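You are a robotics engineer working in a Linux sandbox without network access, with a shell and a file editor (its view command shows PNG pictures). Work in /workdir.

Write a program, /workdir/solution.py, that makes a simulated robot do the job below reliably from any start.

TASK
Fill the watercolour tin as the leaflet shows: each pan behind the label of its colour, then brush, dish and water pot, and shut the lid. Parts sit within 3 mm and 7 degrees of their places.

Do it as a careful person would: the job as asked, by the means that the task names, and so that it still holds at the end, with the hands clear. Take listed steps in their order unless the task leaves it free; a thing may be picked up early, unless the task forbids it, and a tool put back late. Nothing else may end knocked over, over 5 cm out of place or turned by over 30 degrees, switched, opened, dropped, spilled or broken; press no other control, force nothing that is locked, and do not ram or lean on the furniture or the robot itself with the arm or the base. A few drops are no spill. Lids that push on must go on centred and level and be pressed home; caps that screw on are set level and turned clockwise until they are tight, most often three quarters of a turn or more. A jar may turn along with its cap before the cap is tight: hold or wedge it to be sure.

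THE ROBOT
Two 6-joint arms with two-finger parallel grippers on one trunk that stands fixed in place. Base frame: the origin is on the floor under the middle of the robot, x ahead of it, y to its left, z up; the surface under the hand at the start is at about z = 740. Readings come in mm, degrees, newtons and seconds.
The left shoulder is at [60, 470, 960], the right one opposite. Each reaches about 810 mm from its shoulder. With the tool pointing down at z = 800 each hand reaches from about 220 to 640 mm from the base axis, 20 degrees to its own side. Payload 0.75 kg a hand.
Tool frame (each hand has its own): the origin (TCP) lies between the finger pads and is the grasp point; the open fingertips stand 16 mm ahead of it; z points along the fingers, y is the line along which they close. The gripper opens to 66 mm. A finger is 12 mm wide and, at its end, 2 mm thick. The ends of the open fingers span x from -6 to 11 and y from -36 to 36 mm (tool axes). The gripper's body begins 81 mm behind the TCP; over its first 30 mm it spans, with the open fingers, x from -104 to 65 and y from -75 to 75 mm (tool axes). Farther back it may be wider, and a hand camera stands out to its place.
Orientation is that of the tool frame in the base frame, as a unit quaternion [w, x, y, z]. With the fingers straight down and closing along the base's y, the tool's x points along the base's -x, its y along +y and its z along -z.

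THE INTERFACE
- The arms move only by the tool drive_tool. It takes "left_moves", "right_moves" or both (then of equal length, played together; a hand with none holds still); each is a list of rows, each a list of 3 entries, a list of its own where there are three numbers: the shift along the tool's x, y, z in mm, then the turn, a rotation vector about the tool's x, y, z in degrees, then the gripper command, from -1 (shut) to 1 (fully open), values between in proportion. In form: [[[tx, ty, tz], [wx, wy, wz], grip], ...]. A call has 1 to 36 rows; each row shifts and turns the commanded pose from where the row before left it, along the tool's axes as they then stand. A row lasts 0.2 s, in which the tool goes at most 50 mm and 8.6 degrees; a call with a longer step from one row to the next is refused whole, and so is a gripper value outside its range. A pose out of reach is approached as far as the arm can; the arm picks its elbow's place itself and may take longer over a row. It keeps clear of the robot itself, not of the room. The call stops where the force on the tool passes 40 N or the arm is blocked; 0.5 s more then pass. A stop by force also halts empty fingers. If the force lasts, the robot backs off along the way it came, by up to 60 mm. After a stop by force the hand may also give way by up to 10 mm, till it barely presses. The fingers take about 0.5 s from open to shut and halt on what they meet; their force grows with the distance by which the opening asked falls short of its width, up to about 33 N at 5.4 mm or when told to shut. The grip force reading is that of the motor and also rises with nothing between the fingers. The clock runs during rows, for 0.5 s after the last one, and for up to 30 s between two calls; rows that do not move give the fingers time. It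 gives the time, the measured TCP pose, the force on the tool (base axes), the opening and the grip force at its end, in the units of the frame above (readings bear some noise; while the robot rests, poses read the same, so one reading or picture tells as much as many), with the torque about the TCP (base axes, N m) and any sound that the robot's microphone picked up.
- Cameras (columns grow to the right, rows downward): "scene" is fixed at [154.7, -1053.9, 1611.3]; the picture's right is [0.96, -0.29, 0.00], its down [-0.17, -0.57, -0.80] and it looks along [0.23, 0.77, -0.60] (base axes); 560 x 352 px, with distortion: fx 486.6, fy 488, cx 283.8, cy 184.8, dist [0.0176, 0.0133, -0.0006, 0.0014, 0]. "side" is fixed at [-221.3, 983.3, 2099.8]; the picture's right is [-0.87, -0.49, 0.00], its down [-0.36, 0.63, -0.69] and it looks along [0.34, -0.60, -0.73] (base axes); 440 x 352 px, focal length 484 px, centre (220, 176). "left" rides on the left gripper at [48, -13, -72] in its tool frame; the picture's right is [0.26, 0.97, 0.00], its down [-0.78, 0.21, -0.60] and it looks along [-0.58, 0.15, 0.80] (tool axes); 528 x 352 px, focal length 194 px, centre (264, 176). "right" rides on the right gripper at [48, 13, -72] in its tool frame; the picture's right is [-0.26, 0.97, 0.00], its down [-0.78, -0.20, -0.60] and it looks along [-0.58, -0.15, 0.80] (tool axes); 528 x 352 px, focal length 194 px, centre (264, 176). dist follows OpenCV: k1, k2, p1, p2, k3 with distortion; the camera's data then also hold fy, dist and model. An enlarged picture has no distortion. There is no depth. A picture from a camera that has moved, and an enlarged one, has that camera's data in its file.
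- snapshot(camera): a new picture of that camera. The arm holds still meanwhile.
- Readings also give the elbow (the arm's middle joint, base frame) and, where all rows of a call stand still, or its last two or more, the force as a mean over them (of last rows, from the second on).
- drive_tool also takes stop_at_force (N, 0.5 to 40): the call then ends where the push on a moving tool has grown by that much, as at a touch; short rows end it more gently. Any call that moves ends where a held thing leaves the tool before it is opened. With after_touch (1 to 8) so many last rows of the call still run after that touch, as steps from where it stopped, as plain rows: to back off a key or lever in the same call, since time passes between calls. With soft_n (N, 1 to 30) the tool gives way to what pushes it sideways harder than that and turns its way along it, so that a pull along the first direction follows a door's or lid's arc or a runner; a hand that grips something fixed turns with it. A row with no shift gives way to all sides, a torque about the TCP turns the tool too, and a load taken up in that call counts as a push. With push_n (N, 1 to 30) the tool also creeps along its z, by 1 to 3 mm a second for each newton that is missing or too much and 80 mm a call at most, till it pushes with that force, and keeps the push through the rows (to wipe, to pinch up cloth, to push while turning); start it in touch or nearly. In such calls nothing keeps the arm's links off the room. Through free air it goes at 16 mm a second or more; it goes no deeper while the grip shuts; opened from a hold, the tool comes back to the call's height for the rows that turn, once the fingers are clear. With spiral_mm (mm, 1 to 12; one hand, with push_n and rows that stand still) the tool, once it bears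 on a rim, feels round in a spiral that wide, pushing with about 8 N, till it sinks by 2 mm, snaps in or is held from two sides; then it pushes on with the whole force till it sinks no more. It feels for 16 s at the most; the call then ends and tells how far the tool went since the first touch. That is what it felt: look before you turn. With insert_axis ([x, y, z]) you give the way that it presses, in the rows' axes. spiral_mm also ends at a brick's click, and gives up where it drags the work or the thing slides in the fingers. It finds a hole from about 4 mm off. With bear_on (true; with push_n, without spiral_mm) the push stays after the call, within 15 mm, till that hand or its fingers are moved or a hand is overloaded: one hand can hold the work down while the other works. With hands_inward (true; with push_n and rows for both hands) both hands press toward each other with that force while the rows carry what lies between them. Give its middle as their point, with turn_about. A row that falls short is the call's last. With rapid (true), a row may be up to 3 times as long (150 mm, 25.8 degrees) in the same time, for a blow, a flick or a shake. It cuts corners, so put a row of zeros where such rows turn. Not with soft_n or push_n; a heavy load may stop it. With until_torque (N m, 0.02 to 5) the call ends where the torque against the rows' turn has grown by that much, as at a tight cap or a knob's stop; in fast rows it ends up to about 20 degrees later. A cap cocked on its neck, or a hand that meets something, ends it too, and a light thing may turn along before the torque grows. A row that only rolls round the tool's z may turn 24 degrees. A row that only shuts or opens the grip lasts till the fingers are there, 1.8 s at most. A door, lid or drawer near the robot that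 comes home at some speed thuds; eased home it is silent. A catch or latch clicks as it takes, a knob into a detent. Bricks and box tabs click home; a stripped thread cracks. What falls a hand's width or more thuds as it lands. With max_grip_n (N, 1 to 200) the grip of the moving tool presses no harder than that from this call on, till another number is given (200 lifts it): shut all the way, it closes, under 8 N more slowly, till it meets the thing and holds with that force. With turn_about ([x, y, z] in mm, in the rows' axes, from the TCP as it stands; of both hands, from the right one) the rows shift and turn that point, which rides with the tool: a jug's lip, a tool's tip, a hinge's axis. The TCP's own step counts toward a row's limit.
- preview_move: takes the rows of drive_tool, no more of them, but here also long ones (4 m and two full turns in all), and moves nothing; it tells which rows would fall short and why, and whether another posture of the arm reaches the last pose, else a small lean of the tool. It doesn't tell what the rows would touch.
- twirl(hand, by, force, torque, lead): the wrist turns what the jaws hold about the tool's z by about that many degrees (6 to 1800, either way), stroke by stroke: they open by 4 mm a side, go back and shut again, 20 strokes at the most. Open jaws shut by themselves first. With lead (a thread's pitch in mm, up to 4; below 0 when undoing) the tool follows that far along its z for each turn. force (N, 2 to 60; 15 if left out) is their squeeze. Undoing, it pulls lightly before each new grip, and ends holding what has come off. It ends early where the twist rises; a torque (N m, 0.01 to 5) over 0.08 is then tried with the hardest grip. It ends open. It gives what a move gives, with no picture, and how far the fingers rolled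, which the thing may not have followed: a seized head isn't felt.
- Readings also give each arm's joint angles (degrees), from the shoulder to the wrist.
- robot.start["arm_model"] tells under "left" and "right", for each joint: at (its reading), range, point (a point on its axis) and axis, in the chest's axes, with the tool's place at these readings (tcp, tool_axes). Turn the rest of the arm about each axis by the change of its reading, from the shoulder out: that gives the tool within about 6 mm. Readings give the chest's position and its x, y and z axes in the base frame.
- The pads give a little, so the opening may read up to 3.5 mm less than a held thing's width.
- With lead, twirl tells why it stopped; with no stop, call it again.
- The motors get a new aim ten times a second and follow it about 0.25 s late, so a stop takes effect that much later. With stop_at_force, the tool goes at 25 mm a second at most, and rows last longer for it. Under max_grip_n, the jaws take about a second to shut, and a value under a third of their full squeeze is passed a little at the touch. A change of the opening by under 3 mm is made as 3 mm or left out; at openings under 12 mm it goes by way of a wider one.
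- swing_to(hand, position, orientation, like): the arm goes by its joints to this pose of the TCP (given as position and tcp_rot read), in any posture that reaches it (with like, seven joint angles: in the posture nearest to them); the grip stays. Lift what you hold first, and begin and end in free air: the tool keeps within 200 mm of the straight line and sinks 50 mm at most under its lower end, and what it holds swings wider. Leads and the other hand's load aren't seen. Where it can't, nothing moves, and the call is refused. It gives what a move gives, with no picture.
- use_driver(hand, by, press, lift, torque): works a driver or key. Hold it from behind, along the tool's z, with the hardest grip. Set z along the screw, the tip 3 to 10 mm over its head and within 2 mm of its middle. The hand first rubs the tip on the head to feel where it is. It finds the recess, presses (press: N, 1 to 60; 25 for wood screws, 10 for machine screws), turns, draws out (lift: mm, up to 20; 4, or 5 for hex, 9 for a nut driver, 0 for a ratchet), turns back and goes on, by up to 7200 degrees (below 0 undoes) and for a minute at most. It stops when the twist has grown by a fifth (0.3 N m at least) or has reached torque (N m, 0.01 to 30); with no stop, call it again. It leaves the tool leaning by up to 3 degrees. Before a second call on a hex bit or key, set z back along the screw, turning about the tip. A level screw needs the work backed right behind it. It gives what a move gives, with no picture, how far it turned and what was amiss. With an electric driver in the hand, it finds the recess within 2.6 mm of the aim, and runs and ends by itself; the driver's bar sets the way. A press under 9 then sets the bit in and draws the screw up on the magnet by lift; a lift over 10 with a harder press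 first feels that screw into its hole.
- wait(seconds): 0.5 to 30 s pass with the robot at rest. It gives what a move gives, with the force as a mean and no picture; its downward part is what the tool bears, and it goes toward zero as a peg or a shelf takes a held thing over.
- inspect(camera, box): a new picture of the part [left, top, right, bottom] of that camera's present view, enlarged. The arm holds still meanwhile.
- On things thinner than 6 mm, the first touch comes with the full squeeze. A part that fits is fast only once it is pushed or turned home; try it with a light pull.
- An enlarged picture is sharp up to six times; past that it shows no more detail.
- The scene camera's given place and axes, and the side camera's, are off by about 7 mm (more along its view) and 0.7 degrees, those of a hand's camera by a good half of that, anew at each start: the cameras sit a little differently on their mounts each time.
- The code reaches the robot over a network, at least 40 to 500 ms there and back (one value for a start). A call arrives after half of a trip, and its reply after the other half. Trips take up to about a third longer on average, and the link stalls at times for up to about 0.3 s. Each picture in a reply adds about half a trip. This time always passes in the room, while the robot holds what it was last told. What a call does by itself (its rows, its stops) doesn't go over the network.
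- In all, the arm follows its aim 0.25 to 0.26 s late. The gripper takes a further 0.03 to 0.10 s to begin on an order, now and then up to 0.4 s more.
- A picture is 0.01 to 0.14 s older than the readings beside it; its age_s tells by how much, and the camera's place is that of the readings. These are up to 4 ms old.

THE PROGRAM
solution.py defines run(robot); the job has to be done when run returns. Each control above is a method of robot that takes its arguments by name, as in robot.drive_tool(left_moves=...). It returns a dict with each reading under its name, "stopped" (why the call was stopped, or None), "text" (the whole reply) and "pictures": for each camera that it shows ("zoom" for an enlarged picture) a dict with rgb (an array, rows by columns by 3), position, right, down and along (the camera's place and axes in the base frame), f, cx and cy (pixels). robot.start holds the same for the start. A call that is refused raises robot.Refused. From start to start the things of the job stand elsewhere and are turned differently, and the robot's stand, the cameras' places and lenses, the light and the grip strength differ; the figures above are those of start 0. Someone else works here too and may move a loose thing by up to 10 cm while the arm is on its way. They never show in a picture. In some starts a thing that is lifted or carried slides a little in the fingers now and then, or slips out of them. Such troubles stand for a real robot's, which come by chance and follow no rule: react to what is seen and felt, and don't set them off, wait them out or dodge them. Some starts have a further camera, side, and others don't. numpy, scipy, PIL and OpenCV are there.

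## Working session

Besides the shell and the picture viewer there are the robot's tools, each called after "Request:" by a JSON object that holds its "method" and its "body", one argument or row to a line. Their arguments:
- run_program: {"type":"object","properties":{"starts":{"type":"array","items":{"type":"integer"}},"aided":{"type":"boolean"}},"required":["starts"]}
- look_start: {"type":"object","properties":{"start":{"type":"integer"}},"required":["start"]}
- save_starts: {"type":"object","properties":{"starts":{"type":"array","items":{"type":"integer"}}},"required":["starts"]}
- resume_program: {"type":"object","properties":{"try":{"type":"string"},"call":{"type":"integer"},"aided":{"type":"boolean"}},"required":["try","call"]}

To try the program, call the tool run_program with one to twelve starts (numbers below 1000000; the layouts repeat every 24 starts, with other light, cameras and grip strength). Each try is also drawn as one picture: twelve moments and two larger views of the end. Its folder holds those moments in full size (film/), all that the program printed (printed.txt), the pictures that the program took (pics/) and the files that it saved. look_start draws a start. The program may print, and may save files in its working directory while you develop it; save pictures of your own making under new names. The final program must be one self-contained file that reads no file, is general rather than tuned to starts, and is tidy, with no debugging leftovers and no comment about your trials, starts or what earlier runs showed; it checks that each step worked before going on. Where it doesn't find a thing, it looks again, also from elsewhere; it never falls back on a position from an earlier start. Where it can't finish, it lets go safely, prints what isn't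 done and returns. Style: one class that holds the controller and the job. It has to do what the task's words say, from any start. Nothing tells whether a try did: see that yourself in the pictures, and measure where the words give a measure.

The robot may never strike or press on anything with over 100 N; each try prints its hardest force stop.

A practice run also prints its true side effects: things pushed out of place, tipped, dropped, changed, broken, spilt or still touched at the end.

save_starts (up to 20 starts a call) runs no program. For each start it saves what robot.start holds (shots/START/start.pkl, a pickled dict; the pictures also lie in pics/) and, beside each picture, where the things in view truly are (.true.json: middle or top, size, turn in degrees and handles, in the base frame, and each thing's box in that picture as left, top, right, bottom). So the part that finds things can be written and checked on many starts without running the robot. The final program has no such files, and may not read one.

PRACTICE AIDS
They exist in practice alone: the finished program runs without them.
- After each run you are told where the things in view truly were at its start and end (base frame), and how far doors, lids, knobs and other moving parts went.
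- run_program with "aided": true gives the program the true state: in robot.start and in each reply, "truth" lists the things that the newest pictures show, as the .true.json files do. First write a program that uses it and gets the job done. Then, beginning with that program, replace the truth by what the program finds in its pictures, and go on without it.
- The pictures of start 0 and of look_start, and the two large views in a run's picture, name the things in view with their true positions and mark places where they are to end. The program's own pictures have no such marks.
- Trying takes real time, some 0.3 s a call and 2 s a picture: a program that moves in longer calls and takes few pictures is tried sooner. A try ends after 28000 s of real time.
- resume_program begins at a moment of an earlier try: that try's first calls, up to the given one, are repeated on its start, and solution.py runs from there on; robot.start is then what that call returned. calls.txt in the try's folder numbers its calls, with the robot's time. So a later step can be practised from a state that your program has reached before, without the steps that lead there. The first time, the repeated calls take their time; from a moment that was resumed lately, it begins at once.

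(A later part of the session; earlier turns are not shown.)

View /workdir/pics/m.png

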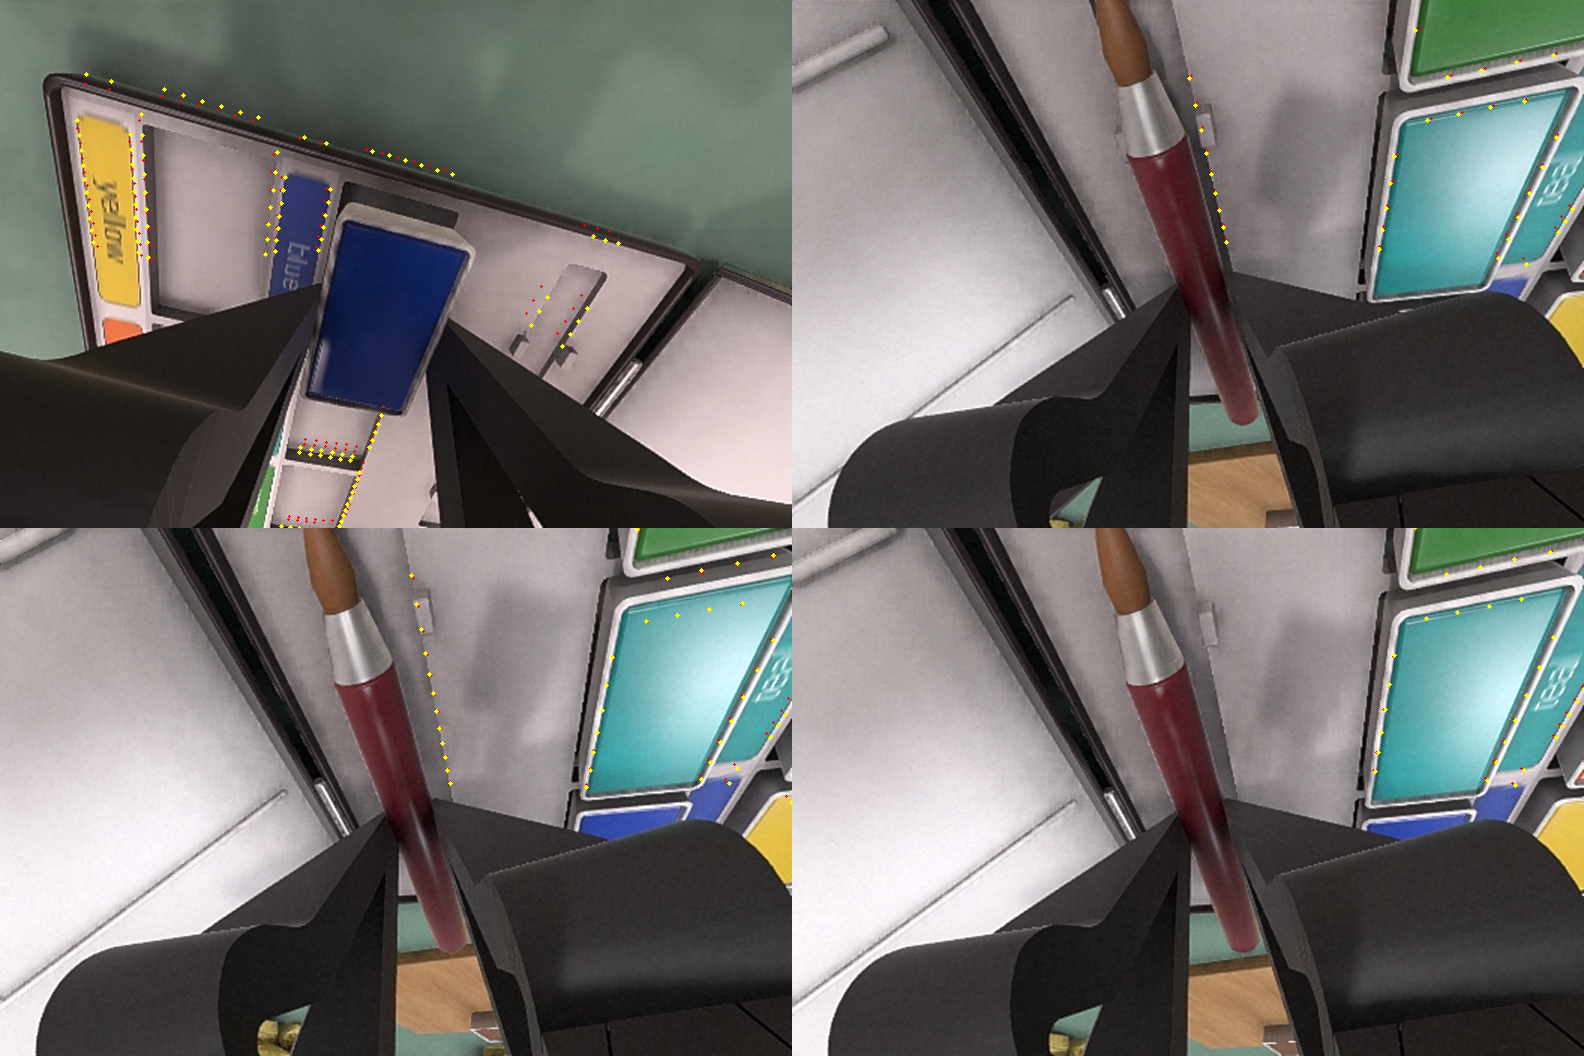

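```bash
cd /workdir && wc -l job.py && sed -n 1,420p job.py
```

```text
1107 job.py
"""Fills the watercolour tin with its ten pans, brush, dish and water pot, and shuts the lid.

Poses are 4 x 4 matrices in mm and degrees. A hand's frame lies between its fingertips, a part's in the middle
of its top, and the tin's in the middle of its insert, with x along the rows and y toward the hinge.
An edge model is an array of rows: a point, the edge's direction there, and the direction to its brighter side.
"""
from itertools import product
from types import SimpleNamespace

import cv2
import numpy as np
from numpy.linalg import inv, norm
from scipy.optimize import least_squares, linear_sum_assignment
from scipy.spatial.transform import Rotation


def turn(vector):
    return Rotation.from_rotvec(np.radians(vector)).as_matrix()


def turn_of(matrix):
    return np.degrees(Rotation.from_matrix(matrix[:3, :3]).as_rotvec())


def frame(place=(0, 0, 0), rotation=None):
    pose = np.eye(4)
    pose[:3, 3] = place
    if rotation is not None:
        pose[:3, :3] = rotation
    return pose


def level(place, yaw):
    return frame(place, turn([0, 0, yaw]))


def yaw_of(pose):
    return np.degrees(np.arctan2(pose[1, 0], pose[0, 0]))


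def tilt_of(pose):
    return np.degrees(np.arccos(min(abs(pose[2, 2]), 1)))


def raised(pose, height):
    return frame([0, 0, height]) @ pose


def carry(pose, points):
    return np.asarray(points, float) @ pose[:3, :3].T + pose[:3, 3]


def carry_edges(pose, edges):
    return np.hstack([carry(pose, edges[:, :3]), edges[:, 3:6] @ pose[:3, :3].T, edges[:, 6:] @ pose[:3, :3].T])


def gap(a, b):
    return norm(a[:3, 3] - b[:3, 3]), norm(turn_of(inv(a) @ b))


def blend(a, b, share):
    return frame(a[:3, 3] + share * (b[:3, 3] - a[:3, 3]), a[:3, :3] @ turn(share * turn_of(inv(a) @ b)))


def between(a, b, step, angle=8.):
    count = int(max(np.array(gap(a, b)) / [step, angle])) + 1
    return [blend(a, b, (k + 1) / count) for k in range(count)]


def pointing_down(yaw, lean=0, roll=0):
    """A hand's rotation; it leans toward the side of its camera and rolls toward a finger."""
    return turn([0, 0, yaw]) @ turn([roll, 0, 0]) @ np.diag([-1., 1, -1]) @ turn([0, -lean, 0])


def lattice(xs, ys, zs):
    return np.array(list(product(xs, ys, zs)), float)


def corners(length, width, height):
    return lattice((-length / 2, length / 2), (-width / 2, width / 2), (0, -height))


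def distance_to_box(points, pose, size):
    beyond = np.abs(carry(inv(pose), points) + [0, 0, size[2] / 2]) - np.array(size) / 2
    return (norm(beyond.clip(0), axis=1) + beyond.max(1).clip(None, 0)).min()


def line(a, b, bright, count, margin=.1):
    a, b = np.array(a, float), np.array(b, float)
    points = a + np.linspace(margin, 1 - margin, count)[:, None] * (b - a)
    return np.hstack([points, np.tile(np.r_[(b - a) / norm(b - a), bright], (count, 1))])


def rectangle(x, y, length, width, out, counts=(10, 6), margin=.12):
    a, b = length / 2, width / 2
    return np.vstack([edge for s in (-1, 1) for edge in (
        line([x - a, y + s * b, 0], [x + a, y + s * b, 0], [0, s * out, 0], counts[0], margin),
        line([x + s * a, y - b, 0], [x + s * a, y + b, 0], [s * out, 0, 0], counts[1], 1.4 * margin))])


def circle(x, y, radius, count=36):
    a = np.arange(count) * 2 * np.pi / count
    c, s, zero = np.cos(a), np.sin(a), 0 * a
    return np.c_[x + radius * c, y + radius * s, zero, -s, c, zero, c, s, zero]


def pot_edges(eye):
    edges = circle(0, 0, 16, 96)
    edges[edges[:, 6:8] @ eye[:2] > 16, 2] = -5
    return edges


def brush_edges(eye):
    around = np.arctan2(eye[1], eye[2] + 6)
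    edges = []
    for s in (-1, 1):
        out = np.array([0, s * np.cos(around), -s * np.sin(around)])
        edges.append(line(5.2 * out + [-60, 0, -6], 5.7 * out + [36, 0, -6], out, 40, .04))
    for x, radius, bright, count in ((35.7, 4.6, 1, 14), (45.7, 3.2, -1, 24), (-59.5, 4.8, -1, 14)):
        a = around + np.linspace(-.9, .9, count)
        c, s, zero = np.cos(a), np.sin(a), 0 * a
        edges.append(np.c_[zero + x, radius * s, radius * c - 6, zero, c, -s, zero + bright, zero, zero])
    return np.vstack(edges)


def sample(image, pixels):
    flat = (pixels.reshape(-1, 2) - .5).astype('f4')
    padded = np.concatenate([flat, np.zeros((4096 - len(flat) % 4096, 2), 'f4')]).reshape(-1, 4096, 2)
    values = cv2.remap(image, padded, None, cv2.INTER_LINEAR, borderValue=(np.nan,) * 4)
    return values.reshape((-1,) + image.shape[2:])[:len(flat)].reshape(pixels.shape[:-1] + image.shape[2:])


def chroma(rgb):
    log = np.log(np.asarray(rgb, 'f4') + 15)
    return np.stack([log[..., 0] - log[..., 1], log[..., 2] - (log[..., 0] + log[..., 1]) / 2], -1)


def colour_misfit(seen, paint):
    """How badly a paint explains a seen colour, allowing for the strength of the light and for glare."""
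    light, glare = np.meshgrid(np.geomspace(.45, 2, 15), np.linspace(0, 1, 40) ** 2)
    shown = 255 * (light[..., None] * (np.array(paint) / 255) ** 2.2 + glare[..., None]) ** (1 / 2.2)
    return (norm(shown - seen, axis=2) + 14 * glare + 8 * np.abs(np.log(light))).min()


TABLE, BOARD, INSERT, TRAVEL = 740., 749., 750.3, 790.
REACH = 585.
TIPS = frame([3.9, 0, 14.4])
JOINTS = [0, 1, 3, 4, 5, 6]
FINGER = np.array([[x, y, -z] for z, y, back, front in (
    (0, 0, -5, 5), (0, 2, -5, 5), (7, 5, -7, 6), (14, 8, -10, 8), (25, 13, -15, 10), (45, 23, -24, 14))
    for x in (back, 0, front)], float)
BODY = np.vstack([lattice((-32, 0, 32), range(-75, 76, 15), (-95, -125)),
                  lattice(range(-104, -32, 15), range(-40, 41, 20), (-95, -125)),
                  lattice((35, 50, 65), range(-30, 31, 15), (-80, -110))])

COLOURS = dict(blue=(45, 75, 170), teal=(35, 150, 148), green=(70, 165, 65), brown=(100, 65, 45),
               white=(210, 212, 214), yellow=(222, 196, 40), orange=(218, 104, 37), red=(185, 52, 56),
               pink=(225, 118, 168), purple=(122, 72, 178))
WELLS = {name: ((i % 5 - 2) * 50.9, (-1.8, -46.8)[i // 5]) for i, name in enumerate(COLOURS)}
SLOTS = dict(WELLS, brush=(-60.1, 51.8), dish=(42.1, 51.8), pot=(99.2, 51.8))
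TIN_EDGES = np.vstack([rectangle(x, y, 48.2, 29.2, 1) for x, y in WELLS.values()]
                      + [rectangle(x, y - 22.57, 45.7, 10.87, 1, (10, 2), .2)
                         for name, (x, y) in WELLS.items() if name != 'white']
                      + [rectangle(*SLOTS['brush'], 122.6, 12.9, 1, (20, 3), .15),
                         rectangle(*SLOTS['dish'], 45.2, 35.3, 1, margin=.2), circle(*SLOTS['pot'], 16.5)])
TIN_PAINT = np.array(
    [[x + dx, y - 22.57 + dy, 0, *COLOURS[name]] for name, (x, y) in WELLS.items()
     for dx in (-19, -14, 14, 19) for dy in (-3, 3)]
    + [[x + dx, y + dy, 0, 200, 200, 200] for x, y in WELLS.values()
       for dx, dy in ((-14, -15.5), (14, -15.5), (25.4, -22.5), (25.4, 0))]
    + [[x, y, 0, 200, 200, 200] for x in range(-120, 121, 20) for y in (20, 30, 72)], float)
TIN_WALLS = ([(frame([0, y, 3.7]), (264, 3, 14)) for y in (-78, 78)]
             + [(frame([x, 0, 3.7]), (3, 159, 14)) for x in (-130.5, 130.5)])
HINGE = (0, 79, 3.7)
LID_OPEN, LID_SIZE = 135, (264, 166, 17.5)
RIM = rectangle(0, 0, 47.35, 28.2, -1, (20, 12)), rectangle(0, 0, 44.9, 25.75, 1, (20, 12))
HALF_TURNS = [level((0, 0, 0), yaw) for yaw in (0, 180)]
QUARTER_TURNS = [level((0, 0, 0), yaw) for yaw in (0, 180, 90, 270)]
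ALL_TURNS = [level((0, 0, 0), yaw) for yaw in range(0, 360, 30)]
ROLLS = [frame([0, 0, -6], turn([roll, 0, 0])) @ frame([0, 0, 6]) for roll in (0, 10, -10, 20, -20, 30, -30)]

# top: usual height when loose; seat: height of the top over the insert when home; grip: where the fingertips go;
# sides: the ways it can be taken; alike: the turns that leave it looking the same; patch: where its colour shows.
PAN = SimpleNamespace(
    size=(47, 28, 14), top=BOARD + 12, seat=7.7, grip=(0, 0, -7.5), sides=QUARTER_TURNS, alike=HALF_TURNS, period=180,
    free=np.ones(6), edges=lambda eye: np.vstack(RIM), tone=lambda rgb: rgb.min(2), patch=lattice(range(-16, 17, 4), (-8, 0, 8), (-1,)))
PALE_PAN = SimpleNamespace(**dict(vars(PAN), edges=lambda eye: RIM[0]))
DISH = SimpleNamespace(
    size=(44, 34.4, 15), top=BOARD + 13, seat=8.7, grip=(0, 0, -7.5), sides=QUARTER_TURNS, alike=HALF_TURNS,
    period=180, free=np.ones(6), edges=lambda eye: rectangle(0, 0, 44.3, 34.5, -1, (28, 20), .15),
    tone=lambda rgb: (rgb @ [-.7, 0, 1] + 60).clip(0), patch=lattice(range(-18, 19, 4), (-13, 0, 13), (0,)))
POT = SimpleNamespace(
    size=(32, 32, 19), top=BOARD + 17, seat=12.7, grip=(0, 0, -8), sides=ALL_TURNS, alike=ALL_TURNS, period=1,
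    free=np.array([1, 1, 0, 1, 1, 1]), edges=pot_edges, tone=lambda rgb: rgb.max(2), patch=lattice(range(-9, 10, 3), (-9, 0, 9), (0,)))
BRUSH = SimpleNamespace(
    size=(120, 12, 12), top=BOARD + 16, seat=7.5, grip=(-3, 0, -8.5), alike=ROLLS, period=360, edges=brush_edges,
    free=np.array([0, 1, 1, 1, 1, 1]),
    sides=[roll @ side for roll in ROLLS[:5] for side in HALF_TURNS],
    tone=lambda rgb: 150 * (rgb[..., 1] + 8.) / (rgb[..., 0] + 8.), patch=lattice(range(-50, 31, 8), (-2, 0, 2), (-1,)))
PARTS = ([(name, PAN, paint) for name, paint in COLOURS.items()]
         + [('brush', BRUSH, (135, 52, 60)), ('dish', DISH, (130, 170, 205)), ('pot', POT, (70, 73, 77))])


class Trouble(Exception):
    """A step did not work out."""


class Job:
    def __init__(self, robot):
        self.robot = robot
        self.random = np.random.default_rng(0)
        self.arms = [self.make_arm(name, side) for name, side in (('left', 1), ('right', -1))]
        self.arm = None
        self.tin = level([450, -30, INSERT], -90)
        self.surveyed = self.mat = None
        self.lid_angle, self.shut = LID_OPEN, False
        self.parts = [SimpleNamespace(name=name, kind=kind, paint=paint, slot=frame([*SLOTS[name], kind.seat]),
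                                      pose=None, colour=None, last=None, rest=None, ghosts=[], seated=False, relays=0)
                      for name, kind, paint in PARTS]

    # Kinematics

    def make_arm(self, name, side):
        start = self.robot.start
        model, chest = start['arm_model'][name], np.array(start['chest position'])
        axes = np.array(model['axis'])[JOINTS]
        arm = SimpleNamespace(
            name=name, side=side, axes=axes / norm(axes, axis=1)[:, None],
            points=np.array(model['point'])[JOINTS] + chest, zero=np.array(model['at'])[JOINTS],
            limits=np.array(model['range'])[JOINTS],
            home=frame(model['tcp'] + chest, Rotation.from_matrix(np.array(model['tool_axes']).T).as_matrix()),
            offset=np.zeros(6), white=np.full(3, 200.), grip=1., part=None, hold=None, parked=False,
            lag=np.array([[.1, 1., .85, .12, .2, .2], [-.1, -.3, -.15, -.12, -.2, -.2]]))
        self.read(arm, start)
        picture = start['pictures'][name]
        axes = Rotation.from_matrix(np.c_[picture['right'], picture['down'], picture['along']]).as_matrix()
        arm.eye = inv(arm.tool @ TIPS) @ frame(picture['position'], axes)
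        return arm

    @staticmethod
    def forward(arm, joints):
        pose, columns = np.eye(4), []
        for axis, point, spin in zip(arm.axes, arm.points, turn(arm.axes * (joints - arm.zero)[:, None])):
            columns.append((pose[:3, :3] @ axis, carry(pose, point)))
            pose = pose @ frame(point - spin @ point, spin)
        pose = pose @ arm.home
        axes, points = np.array(columns).transpose(1, 0, 2)
        return pose, np.vstack([np.radians(np.cross(axes, pose[:3, 3] - points)).T, axes.T])

    def inverse(self, arm, tool, joints):
        for _ in range(40):
            pose, jacobian = self.forward(arm, joints)
            error = np.r_[tool[:3, 3] - pose[:3, 3], turn_of(tool @ inv(pose))]
            if norm(error) < .003:
                return joints
            step = np.linalg.solve(jacobian.T @ jacobian + 1e-3 * np.eye(6), jacobian.T @ error)
            joints = joints + step * min(1, 20 / np.abs(step).max())
        raise Trouble('a pose is out of reach')

    def hand(self, arm, joints=None):
        """Where the fingertips truly are at these joint readings."""
        return self.forward(arm, (arm.joints if joints is None else joints) + arm.offset)[0] @ TIPS

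    def joints_for(self, arm, hand, near=None):
        if near is None:
            towards = hand[:3, 3] - arm.points[1]
            waist = -arm.side * np.degrees(np.arctan2(towards[1], towards[0]))
            near = np.array([waist, 25, 70, 0, 75, (arm.side * yaw_of(hand) + waist) % 360 - 180])
        return self.inverse(arm, hand @ inv(TIPS), near + arm.offset) - arm.offset

    @staticmethod
    def wrist(arm, hand):
        """From the shoulder to the wrist."""
        return carry(hand, [0, 0, -200] - TIPS[:3, 3]) - arm.points[1]

    def reaches(self, arm, hand, limit=REACH):
        if not 280 < norm(self.wrist(arm, hand)) < limit:
            return False
        try:
            joints = self.joints_for(arm, hand)
        except Trouble:
            return False
        return (joints > arm.limits[:, 0] + 10).all() and (joints < arm.limits[:, 1] - 10).all()

    def within_reach(self, arm, hand):
        wrist = self.wrist(arm, hand)
        share = np.sqrt(max((REACH + 8) ** 2 - wrist[2] ** 2, 0)) / norm(wrist[:2])
        return frame([*(wrist[:2] * min(share - 1, 0)), 0]) @ hand

    # Moving

    def read(self, arm, reply):
        arm.tool = frame(reply[arm.name + '_position'],
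                         Rotation.from_quat(np.roll(reply[arm.name + '_tcp_rot'], -1)).as_matrix())
        arm.joints = self.inverse(arm, arm.tool, np.array(reply[arm.name + '_joint angles'])[JOINTS])
        arm.opening = reply[arm.name + '_opening']

    def anchor(self, arm):
        """Sets the commanded pose, which is not reported, to a known one."""
        quaternion = np.roll(Rotation.from_matrix(arm.tool[:3, :3]).as_quat(), 1)
        arm.command = arm.tool
        try:
            self.read(arm, self.robot.swing_to(hand=arm.name, position=arm.tool[:3, 3].tolist(),
                                               orientation=quaternion.tolist(),
                                               like=np.insert(arm.joints, 2, 0).tolist()))
        except self.robot.Refused:
            self.read(arm, self.robot.wait(seconds=.5))

    def drive(self, arm, commands, rest=0):
        rows = []
        for command in commands:
            for pose in between(arm.command, command, 49, 8.5):
                step = inv(arm.command) @ pose
                rows.append([step[:3, 3].round(1).tolist(), turn_of(step).round(2).tolist(), arm.grip])
                arm.command = arm.command @ frame(rows[-1][0], turn(rows[-1][1]))
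        rows += [[[0, 0, 0], [0, 0, 0], arm.grip]] * rest
        for first in range(0, len(rows), 36):
            reply = self.robot.drive_tool(**{arm.name + '_moves': rows[first:first + 36]})
            self.read(arm, reply)
            if reply['stopped']:
                raise Trouble('the %s arm was stopped: %s' % (arm.name, reply['stopped']))

    def aim(self, arm, joints, way):
        """The command that brings the joints there against sag and friction, moving each the given way."""
        wrist = self.wrist(arm, self.hand(arm, joints))
        backward, forward = arm.lag + np.outer([.0029, .0013], [0, norm(wrist[:2]), 0, 0, 0, 0])
        return self.forward(arm, joints - (backward + forward) / 2 - way * (forward - backward) / 2)[0]

    def move(self, arm, *goals, step=35.):
        pose, joints, commands = self.hand(arm), arm.joints, []
        for goal in goals:
            for pose in between(pose, goal, step):
                wanted = self.joints_for(arm, pose, joints)
                way, joints = np.clip((wanted - joints) / .2, -1, 1), wanted
                commands.append(self.aim(arm, joints, way))
        self.drive(arm, commands + [commands[-1], self.aim(arm, joints, 0)])
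        if gap(self.hand(arm), pose)[0] > 25:
            raise Trouble('the %s arm did not arrive' % arm.name)

    def ease(self, arm, goal, learn=.3, brief=False):
        """A short, exact move that ends slowly, or a brief one that keeps up its push. Returns its miss."""
        joints = self.joints_for(arm, goal, arm.joints)
        way = np.clip((joints - arm.joints) / .04, -1, 1)
        start, end = arm.command, self.aim(arm, joints, way)
        count = 7 + int(gap(start, end)[0] / 15)
        shares = 1 - (1 - np.arange(1, count + 2).clip(0, count) / count) ** 2.5
        self.drive(arm, between(start, end, 6) if brief else
                   [blend(start, end, share) for share in shares] + [self.aim(arm, joints, 0)])
        moved = np.flatnonzero(np.abs(way) == 1)
        arm.lag[(way[moved] > 0).astype(int), moved] += learn * (arm.joints - joints)[moved].clip(-.6, .6)
        return (self.hand(arm) - goal)[:3, 3]

    def lower(self, arm, goal, clear):
        """Steers the hand down onto a pose till it meets something; above clear it cannot. Returns the height left."""
        aim = height = (self.hand(arm) - goal)[2, 3]
        while aim > -3.5 and height - aim < 4:
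            aim = max(min(aim, height) - 2.5, -3.5)
            height = aim + self.ease(arm, raised(goal, aim), .35 * (aim > clear), brief=True)[2]
        self.drive(arm, [self.aim(arm, arm.joints, 0)])
        return height

    def set_opening(self, arm, opening, rest=3):
        arm.grip = float(np.clip(opening / 33 - 1, -1, 1))
        self.drive(arm, [], rest)

    def lid(self, angle):
        """The middle of the lid's outer face."""
        return self.tin @ frame(HINGE, turn([-angle, 0, 0])) @ frame([0, -LID_SIZE[1] / 2, LID_SIZE[2]])

    @staticmethod
    def hull(hand, opening):
        finger = FINGER + [0, opening / 2, 0]
        return carry(hand, np.vstack([finger, finger * [1, -1, 1], BODY]))

    def travel(self, arm, goal):
        """Goes to a pose as low as the open lid allows, so that a part that slips has not far to fall."""
        self.engage(arm)
        start = self.hand(arm)
        spin = self.hand(arm, (arm.joints + self.joints_for(arm, goal)) / 2)[:3, :3]
        routes = []
        for height, detour in ((0, 0), (0, 60), (50, 0), (50, 60), (110, 0), (150, 60)):
            first, last = (raised(pose, max(TRAVEL + height - pose[2, 3], 0)) for pose in (start, goal))
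            middle = frame((first + last)[:3, 3] / 2 - detour * self.tin[:3, 1], spin)
            route = [self.within_reach(arm, pose) for pose in (first, middle, last)] + [goal]
            room = min(self.room_by_lid(arm, pose) for a, b in zip(route[:2], route[1:]) for pose in between(a, b, 15))
            routes.append((min(room, 25, self.room_by_lid(arm, goal) - 1), -len(routes), route))
        self.move(arm, *max(routes)[2])

    def room_by_lid(self, arm, hand):
        points = self.hull(hand, arm.opening)
        if arm.part:
            points = np.vstack([points, carry(hand @ arm.hold, corners(*arm.part.kind.size))])
        return distance_to_box(points, self.lid(self.lid_angle), LID_SIZE)

    def engage(self, arm):
        for other in self.arms:
            if other is not arm and not other.parked:
                self.park(other)
        self.arm, arm.parked = arm, False

    def park(self, arm):
        self.arm = arm
        start, goal = self.hand(arm), frame([330, 450 * arm.side, 960], pointing_down(0))
        first = self.within_reach(arm, raised(start, max(900 - start[2, 3], 0)))
        spin = self.hand(arm, (arm.joints + self.joints_for(arm, goal)) / 2)[:3, :3]
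        self.move(arm, first, self.within_reach(arm, frame((first + goal)[:3, 3] / 2, spin)), goal)
        arm.parked = True

    def nearest_arm(self, place):
        return min(self.arms, key=lambda arm: norm(place - arm.points[1]))

    # Pictures

    def look(self, arm, target=None, zoom=2.):
        if target is None:
            picture = self.robot.snapshot(camera=arm.name)['pictures'][arm.name]
        else:
            whole = self.robot.start['pictures'][arm.name]
            size = np.array(whole['rgb'].shape[1::-1])
            point = carry(inv(self.hand(arm) @ arm.eye), target)
```

```bash
cd /workdir && sed -n 420,800p job.py
```

```text
            point = carry(inv(self.hand(arm) @ arm.eye), target)
            middle = point[:2] / point[2] * whole['f'] + size / 2
            corner = np.clip(middle - size / zoom / 2, 0, size - size / zoom)
            box = np.r_[corner, corner + size / zoom].round().astype(int).tolist()
            picture = self.robot.inspect(camera=arm.name, box=box)['pictures']['zoom']
        hand = self.hand(arm)
        return SimpleNamespace(rgb=picture['rgb'], f=picture['f'], centre=np.array([picture['cx'], picture['cy']]),
                               hand=hand, camera=hand @ arm.eye, opening=arm.opening, white=arm.white)

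    def look_from_above(self, arm, target, distance, yaw, zoom=None, least_lean=0):
        sight = arm.eye[:3, :3] @ [0, -.55, 1]
        axis = np.cross(target - arm.points[1], [0, 0, 1])
        for lean in range(least_lean, 52, 3):
            rotation = turn(lean * axis / norm(axis)) @ pointing_down(yaw)
            pose = frame(target - rotation @ (arm.eye[:3, 3] + distance * sight / norm(sight)), rotation)
            if self.reaches(arm, pose, REACH - 10) and self.room_by_lid(arm, pose) > 15:
                self.engage(arm)
                if not arm.part:
                    arm.grip = 1.
                self.travel(arm, pose)
                return self.look(arm, target if zoom else None, zoom)
        return None

    @staticmethod
    def project(view, poses, points):
        poses = inv(view.camera) @ poses
        seen = np.asarray(points, float) @ np.swapaxes(poses[..., :3, :3], -1, -2) + poses[..., None, :3, 3]
        return seen[..., :2] / np.maximum(seen[..., 2:], 1) * view.f + view.centre

    def hidden(self, view, solids=(), holding=False):
        """The part of a picture that the fingers and the given solids cover."""
        solids, y = list(solids), view.opening / 2
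        for s in (-1, 1):
            if not holding or s * carry(inv(view.hand), view.camera[:3, 3])[1] > y:
                solids.append((view.hand, [[x, s * (y + out), z] for x, out, z in (
                    (5, 0, 0), (-5, 0, 0), (5, 2, 0), (14, 23, -45), (14, 0, -45), (-24, 0, -50), (-24, 60, -50),
                    (5, 60, -40))]))
        mask = np.zeros(view.rgb.shape[:2], 'u1')
        for pose, points in solids:
            outline = cv2.convexHull(self.project(view, pose, points).clip(-9999, 9999).astype('i4'))
            cv2.fillConvexPoly(mask, outline, 1)
        return mask > 0

    @staticmethod
    def tone(view, kind=PAN):
        return cv2.GaussianBlur(kind.tone(view.rgb).astype('f4'), (0, 0), .7)

    def colours_at(self, view, pose, points):
        image = (view.rgb * 200. / view.white).astype('f4')
        image[self.hidden(view)] = np.nan
        return sample(image, self.project(view, pose, points))

    def colour_of(self, view, kind, pose):
        """The colour of a part where it has least glare, or None if too little of it shows."""
        seen = self.colours_at(view, pose, kind.patch)
        seen = seen[np.isfinite(seen).all(1)]
        if len(seen) < len(kind.patch) / 3:
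            return None
        return np.median(seen[np.argsort(seen.min(1))[:len(seen) // 2]], 0)

    def in_sight(self, view, mask, pose, edges):
        return edges[sample(mask.astype('f4'), self.project(view, pose, edges[:, :3])) == 0]

    def find_edges(self, view, image, pose, edges, reach):
        at, ahead, aside = (self.project(view, pose, edges[:, :3] + .1 * d) for d in (0, edges[:, 3:6], edges[:, 6:]))
        along = (ahead - at) / (norm(ahead - at, axis=1)[:, None] + 1e-9)
        normal = along[:, ::-1] * [-1, 1]
        normal *= np.sign(((aside - at) * normal).sum(1))[:, None]
        steps = np.arange(-reach - 1.5, reach + 1.6, .5)
        across = at[:, None] + steps[:, None] * normal[:, None]
        profile = sum(sample(image, across + k * along[:, None]) for k in (-1.5, -.5, .5, 1.5)) / 4
        seen = np.isfinite(profile).all(1)
        profile = np.nan_to_num(profile)
        rise = profile[:, 4:] - profile[:, :-4]
        contrast = (rise / ((profile[:, 4:] + profile[:, :-4]) / 2 + 10))[:, 1:-1]
        peak = (rise[:, 1:-1] >= rise[:, :-2]) & (rise[:, 1:-1] > rise[:, 2:]) & (contrast > .035)
        score = peak * np.sqrt(contrast.clip(0, .35)) * np.exp(-.5 * (steps[3:-3] / reach) ** 2)
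        best, rows = score.argmax(1), np.arange(len(edges))
        a, b, c = (rise[rows, best + k] for k in range(3))
        shift = steps[best + 3] + .25 * (a - c) / np.minimum(a - 2 * b + c, -1e-6)
        return at + shift[:, None] * normal, normal, seen & (score[rows, best] > 0)

    def fit(self, view, image, guess, start, edges, reaches, spread):
        """Lays an edge model on a picture. Returns its pose and how many, and what share, of its points fit."""
        def shifted(x):
            return guess @ frame(x[3:], turn(x[:3]))

        def misses(x):
            return ((self.project(view, shifted(x), edges[found, :3]) - at[found]) * normal[found]).sum(1)

        def costs(x):
            ratios = misses(x) / scale
            return np.r_[scale * np.sign(ratios) * np.sqrt(np.log1p(ratios ** 2)), x / spread]

        if len(edges) < 12:
            return start, 0, 0.
        x = np.r_[turn_of(inv(guess) @ start), (inv(guess) @ start)[:3, 3]]
        for reach in reaches:
            at, normal, found = self.find_edges(view, image, shifted(x), edges, reach)
            scale = max(reach / 5, .4)
            x = least_squares(costs, x, x_scale=spread, max_nfev=10).x
        hits = int((np.abs(misses(x)) < 1.3).sum())
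        return shifted(x), hits, hits / len(edges)

    def contrast(self, view, image, poses, edges, width):
        bright, dark = (sample(image, self.project(view, poses, edges[:, :3] + s * width * edges[:, 6:]))
                        for s in (1, -1))
        return np.nan_to_num(np.log((bright + 10) / (dark + 10)).clip(-.4, .4)).mean(1)

    def search(self, score, pose, spread, count):
        """The best scoring pose around a guess; spread gives three turns and three shifts."""
        def poses(xs):
            shifts = np.tile(np.eye(4), (len(xs), 1, 1))
            shifts[:, :3, :3], shifts[:, :3, 3] = turn(xs[:, :3]), xs[:, 3:]
            return pose @ shifts

        xs = self.random.normal(size=(count, 6)) * spread
        xs[0] = 0
        for k in range(9):
            scores = np.concatenate([score(poses(xs[first:first + 4000])) for first in range(0, len(xs), 4000)])
            best = xs[np.argsort(-scores)[:25]]
            noise = self.random.normal(size=(400, 6)) * np.minimum(spread, [4, 4, 4, 10, 10, 10]) * .5 * .72 ** k
            xs = np.vstack([best, best[self.random.integers(0, 25, 400)] + noise])
        return poses(best[:1])[0], scores.max()

    def match(self, view, kind, guess, spread, pivot=None, guide=slice(None)):
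        """The pose of a part near a guess and the share of its edges that fit. A held part turns about the pivot."""
        image, mask = self.tone(view, kind), self.hidden(view, holding=pivot is not None)
        spread = np.array(spread) * (kind.free if pivot is None else 1) + .01
        pivot = guess if pivot is None else pivot
        edges = carry_edges(inv(pivot) @ guess, kind.edges(carry(inv(guess), view.camera[:3, 3])))
        masked = np.where(mask, np.nan, image)
        pose, _ = self.search(lambda poses: self.contrast(view, masked, poses, edges[guide], .6), pivot, spread,
                              int(2000 + 200 * spread[3] ** 2))
        pose, hits, share = self.fit(view, image, pivot, pose, self.in_sight(view, mask, pose, edges), (4, 3, 2),
                                     spread / 3)
        return pose @ inv(pivot) @ guess, share * (hits >= 40)

    def see_part(self, view, kind, guess, tilt, yaw, shift, height):
        """The pose of a part near a guess, with the given uncertainties, or None if it is not there."""
        pose, share = self.match(view, kind, guess, [tilt, tilt, yaw, shift, shift, height])
        return pose if share > .62 else None

    def paint_match(self, view, image, poses, paint):
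        seen = sample(image, self.project(view, poses, paint[:, :3]))
        valid, wanted = np.isfinite(seen[..., :1]), chroma(paint[:, 3:])
        count = valid.sum(1, keepdims=True) + 1e-3
        seen = np.nan_to_num(seen)
        a = (seen - seen.sum(1, keepdims=True) / count) * valid
        b = (wanted - (wanted * valid).sum(1, keepdims=True) / count) * valid
        match = (a * b).sum((1, 2)) / np.sqrt((a * a).sum((1, 2)) * (b * b).sum((1, 2)) + 9)
        return match * (count[:, 0, 0] / len(wanted)) ** .1

    def see_tin(self, view, tilt, yaw, shift, height, solids=()):
        """The pose of the tin, by the colours of its labels and then by its edges, or None if it is not there."""
        seated = [part for part in self.parts if part.seated]
        paint = np.vstack([TIN_PAINT] + [[[*point, *part.paint] for point in carry(part.slot, part.kind.patch[::4])]
                                         for part in seated if part.kind is PAN])
        colours = chroma(cv2.GaussianBlur(view.rgb, (0, 0), 1))
        colours[self.hidden(view, solids)] = np.nan
        below = carry(inv(self.tin), carry(view.camera, [0, 0, 60])) * [1, 0, 0] + [0, -20, 0]
        pivot = frame(below.clip(-100, 100))
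        guess = level([*carry(self.tin, pivot[:3, 3])[:2], INSERT], yaw_of(self.tin))
        pose, match = self.search(lambda poses: self.paint_match(view, colours, poses @ inv(pivot), paint), guess,
                                  np.array([tilt, tilt, yaw, shift, shift, height]), int(2500 + 10 * shift ** 2))
        covered = [*solids] + [(pose @ inv(pivot) @ part.slot, corners(*part.kind.size[:2], part.kind.seat))
                               for part in seated]
        rims = np.vstack([TIN_EDGES[:0]] + [carry_edges(part.rest, RIM[1][::3]) for part in seated
                                            if part.kind is PAN and part.name != 'white'])
        masks = [cv2.dilate(self.hidden(view, things).astype('u1'), np.ones((7, 7))) for things in (covered, solids)]
        edges = np.vstack([self.in_sight(view, mask, pose, carry_edges(inv(pivot), edges))
                           for mask, edges in zip(masks, (TIN_EDGES, rims))])
        if match < .6 or len(edges) < 30:
            return None
        image = self.tone(view)
        pose, _ = self.search(lambda poses: self.contrast(view, image, poses, edges[::1 + len(edges) // 200], 1), pose,
                              np.array([tilt / 3, tilt / 3, 1.5, 3, 3, height / 2]), 5000)
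        pose, hits, share = self.fit(view, image, guess, pose, edges, (5, 3, 2),
                                     np.array([tilt, tilt, 25, 50, 50, height]) / 3)
        return pose @ inv(pivot) if hits >= 30 and share > .58 else None

    def candidates(self, view, kind, middle, count):
        """The places in a picture where the outline of a kind of part fits best, with their scores."""
        steps = np.arange(-220., 221)
        grid = np.stack([*np.meshgrid(middle[0] + steps, middle[1] + steps), np.full((441, 441), kind.top)], -1)
        image = np.where(self.hidden(view), np.nan, np.log(self.tone(view, kind) + 10))
        slopes = np.nan_to_num(np.gradient(sample(image, self.project(view, np.eye(4), grid))))
        slopes /= np.hypot(norm(slopes, axis=0), .06)
        best, yaws = np.zeros(grid.shape[:2]), np.zeros(grid.shape[:2])
        edges, half = kind.edges(np.array([0, 0, 300.])), int(kind.size[0] * .6)
        for yaw in range(0, kind.period, 3):
            spin = turn([0, 0, yaw])
            columns, rows = (edges[:, :3] @ spin.T + half).round().astype(int).T[:2]
            kernels = np.zeros((2, 2 * half + 1, 2 * half + 1), 'f4')
            np.add.at(kernels, (slice(None), rows, columns), (edges[:, 6:] @ spin.T).T[1::-1] / len(edges))
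            score = sum(cv2.filter2D(slope, -1, kernel) for slope, kernel in zip(slopes, kernels))
            yaws[score > best], best = yaw, np.maximum(best, score)
        for _ in range(count):
            row, column = np.unravel_index(best.argmax(), best.shape)
            yield level(grid[row, column], yaws[row, column]), best[row, column]
            cv2.circle(best, (int(column), int(row)), int(kind.size[0] / 2), 0, -1)

    # Calibration

    def calibrate_eye(self, arm):
        """Finds where the hand's camera sits by the fingertips that it shows."""
        view = self.look(arm, self.hand(arm)[:3, 3], 2.2)
        image, y = self.tone(view, POT), arm.opening / 2 - .26
        edges = np.vstack([edge for s in (-1, 1) for edge in (
            line([4.94, s * y, 0], [-4.94, s * y, 0], [0, -.7 * s, .7], 14),
            line([4.94, s * (y + 2), 0], [7.7, s * (y + 8.1), -14], [1, 0, .3], 14),
            line([-4.94, s * y, 0], [-9.84, s * (y + 1.33), -14], [-.5, -.85 * s, 0], 14))])
        pose, _ = self.search(lambda poses: self.contrast(view, image, poses, edges[::2], 1.2), view.hand,
                              np.array([0, 0, 0, 7, 7, 7]), 20000)
        pose, hits, _ = self.fit(view, image, view.hand, pose, edges, (6, 4, 3, 2), np.array([.2, .2, .2, 25, 25, 25]))
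        return hits, inv(pose) @ view.camera

    def calibrate_joints(self, arm, sightings):
        """Finds the errors of the joint readings that make all sightings agree on one level tin."""
        def misses(x):
            tin, out = level([x[6], x[7], INSERT + x[9]], x[8]), [x[:6] / 3.5, [x[9] / .5]]
            for joints, seen in sightings:
                pose = self.forward(arm, joints + x[:6])[0] @ TIPS
                error = inv(tin) @ pose @ seen
                out += [error[:3, 3], turn_of(error) / .3, (pose - self.forward(arm, joints)[0] @ TIPS)[:3, 3] / 12]
            return np.concatenate(out)

        tin = self.hand(arm, sightings[-1][0]) @ sightings[-1][1]
        x = least_squares(misses, np.r_[arm.offset, tin[:2, 3], yaw_of(tin), 0], loss='soft_l1').x
        arm.offset, self.tin = x[:6], level([x[6], x[7], INSERT], x[8])

    def calibrate(self, arm):
        eyes = []
        for x, y in ((410, 0), (410, 130), (330, 260), (330, -60)):
            if max((hits for hits, _ in eyes), default=0) < 70:
                self.look_from_above(arm, np.array([x, y * arm.side, INSERT]), 330, 0)
                eyes.append(self.calibrate_eye(arm))
        hits, arm.eye = max(eyes, key=lambda eye: eye[0])
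        if hits < 50:
            raise Trouble('the %s camera does not show the fingertips' % arm.name)
        for _ in range(3):
            view = self.survey_tin(arm)
            sightings = [(arm.joints, inv(view.hand) @ self.tin)]
            grey = self.project(view, self.tin, lattice(range(-120, 121, 20), (20, 30), (0,)))
            arm.white = np.nanmedian(sample(view.rgb.astype('f4'), grey), 0)
            self.calibrate_joints(arm, sightings)
            for x, distance, yaw, lean in ((60, 200, 90, 0), (10, 170, 90, 28), (60, 180, 45, 0)):
                view = self.look_from_above(arm, carry(self.tin, [-x * arm.side, -25, 0]), distance, -yaw * arm.side,
                                            least_lean=lean)
                if view:
                    tin = self.see_tin(view, 2, 3, 10, 6)
                    if tin is None or gap(tin, self.tin)[0] > 25:
                        break
                    sightings.append((arm.joints, inv(view.hand) @ tin))
                    self.calibrate_joints(arm, sightings)
            else:
                return
        raise Trouble('the tin does not keep still')

    # Finding things

    def survey_tin(self, arm):
        """Finds the tin from high above, wherever it stands, and keeps the picture of the mat around it."""
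        for x, y in ((0, 0), (0, 110), (0, -110), (-90, 0), (90, 0), (0, 220), (0, -220)):
            target = np.array([self.tin[0, 3] + x - 85, self.tin[1, 3] + y, INSERT])
            view = self.look_from_above(arm, target, 320, yaw_of(self.tin) + 90 - 15 * arm.side)
            tin = self.see_tin(view, 2, 14, 60, 4, self.load(arm)) if view else None
            if tin is not None:
                self.tin, self.surveyed, self.mat = tin, tin, view
                return view
        raise Trouble('the tin is not to be seen')

    def load(self, arm):
        return [(self.hand(arm) @ arm.hold, corners(*arm.part.kind.size))] if arm.part else []

    def over_tin(self, place, margin=0):
        x, y, _ = carry(inv(self.tin), place)
        return abs(x) < 135 + margin and -83 - margin < y < 200

    def may_lie_at(self, part, pose):
        """Empty wells look much like parts, so the tin is searched only for a part that was lost over it."""
        return not self.over_tin(pose[:3, 3]) or (
            part.pose is None and part.last is not None and self.over_tin(part.last, 50)
            and all(gap(pose, ghost)[0] > 20 for ghost in part.ghosts))

    def scan(self, view, middle):
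        """Notes the loose parts that a picture shows."""
        loose = [part for part in self.parts if not part.seated]
        found = []
        for model, kind, count, least in ((PAN, PAN, 14, .45), (PALE_PAN, PAN, 20, .72), (DISH, DISH, 5, .72),
                                          (POT, POT, 4, .68), (BRUSH, BRUSH, 2, .62)):
            owners = [part for part in loose if part.kind is kind and (model is not PALE_PAN or part.name == 'white')]
            if any(part.pose is None or kind is PAN for part in owners):
                for pose, score in self.candidates(view, model, middle, count):
                    colour = self.colour_of(view, kind, pose) if score > least else None
                    if colour is not None and any(colour_misfit(colour, part.paint) < 28 and self.may_lie_at(part, pose)
                                                  for part in owners):
                        found.append(SimpleNamespace(kind=kind, pose=pose, colour=colour, doubt=20 * (1 - score)))
        things = []
        for thing in sorted(found, key=lambda thing: thing.doubt):
            others = [other.pose for other in things] + [self.tin @ part.slot for part in self.parts if part.seated]
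            if all(norm((thing.pose - other)[:2, 3]) > 16 for other in others):
                things.append(thing)
        self.name_things(things)

    def name_things(self, things):
        """Gives each loose part the thing, newly seen or known, that has its colour."""
        loose, things = [part for part in self.parts if not part.seated], list(things)
        for part in loose:
            if part.pose is not None:
                same = [thing for thing in things if thing.kind is part.kind and gap(thing.pose, part.pose)[0] < 22]
                for thing in same:
                    thing.colour = min(thing.colour, part.colour, key=np.min)
                if not same:
                    things.append(SimpleNamespace(kind=part.kind, pose=part.pose, colour=part.colour, doubt=8))
        costs = np.full((len(loose), len(things) + len(loose)), 38.)
        for (i, part), (k, thing) in product(enumerate(loose), enumerate(things)):
            costs[i, k] = colour_misfit(thing.colour, part.paint) + thing.doubt + 99 * (thing.kind is not part.kind)
        for part, k in zip(loose, linear_sum_assignment(costs)[1]):
            part.pose, part.colour = (things[k].pose, things[k].colour) if k < len(things) else (None, None)

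    def scan_at(self, x, y):
        target = np.array([x, y, BOARD])
        arm = self.nearest_arm(target)
        view = self.look_from_above(arm, target, 270, -105 * arm.side, 1.5)
        if view:
            self.scan(view, target)

    def find(self, part):
        """Looks for a part, first around where it last was and then all over the table."""
        places = [(x, self.tin[1, 3] + y) for y in (305, -305, 200, -200, 420, -420, 90, -90) for x in (340, 540)]
        if part.last is not None:
            around = [(0, 0), (-70, 70), (70, -70), (70, 70), (-70, -70)]
            places = [part.last[:2] + shift for shift in around] + sorted(places, key=lambda p: norm(p - part.last[:2]))
        for x, y in places:
            self.scan_at(x, y)
            if part.pose is not None:
                return
        raise Trouble('it is not to be seen')

    def lose(self, part, place):
        part.pose, part.last, part.seated = None, place[:3, 3], False

    # Planning

    @staticmethod
    def width(kind, hold):
        return float(np.abs(hold[1, :2]) @ kind.size[:2]) if kind in (PAN, DISH) else kind.size[1]

    def strain(self, arm, hand):
        """How awkward a pose is: a hand works best upright, with its camera on the side of its shoulder."""
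        wrist = self.wrist(arm, hand)
        if norm(wrist) > REACH:
            return np.inf
        tilt = tilt_of(hand)
        return tilt + 2 * max(tilt - 25, 0) + 4 * (1 + hand[:2, 0] @ wrist[:2] / norm(wrist[:2]))

    def crowding(self, arm, part, hand, opening):
        """How much a pose lacks room for the fingers and the hand."""
        if not self.reaches(arm, hand):
            return np.inf
        points = self.hull(hand, opening)
        boxes = [(self.tin @ pose, size) for pose, size in TIN_WALLS]
        boxes += [(self.tin @ other.slot if other.seated else other.pose, other.kind.size) for other in self.parts
                  if other is not part and (other.seated or other.pose is not None)]
        room = min(distance_to_box(points, *box) for box in boxes)
        return 8 * max(3 - room, 0) + 3 * max(14 - distance_to_box(points, self.lid(LID_OPEN), LID_SIZE), 0)

    def free_spots(self, part):
        """Places on the bare mat in front of the tin where one hand can leave a part for the other, with costs."""
        length, width, height = part.kind.size
        ground = lattice(np.arange(-length / 2 - 6, length / 2 + 7, 4), np.linspace(-12 - width / 2, 12 + width / 2, 12),
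                         (-height,))
        finisher, spots = self.nearest_arm(carry(self.tin, part.slot[:3, 3])), []
        for x, y, yaw in product(range(-120, 121, 30), (-112, -128), (0, 30, -30)):
            spot = level([*carry(self.tin, [x, y, 0])[:2], TABLE + height], yaw_of(self.tin) + yaw)
            red, green, blue = self.colours_at(self.mat, spot, ground).T + 15
            taken = any(other is not part and other.pose is not None and not other.seated
                        and distance_to_box(carry(spot, ground), other.pose, other.kind.size) < 8 for other in self.parts)
            if np.mean(green > 1.08 * np.sqrt(red * blue)) > .97 and not taken:
                stretch = norm(spot[:2, 3] - finisher.points[1, :2])
```

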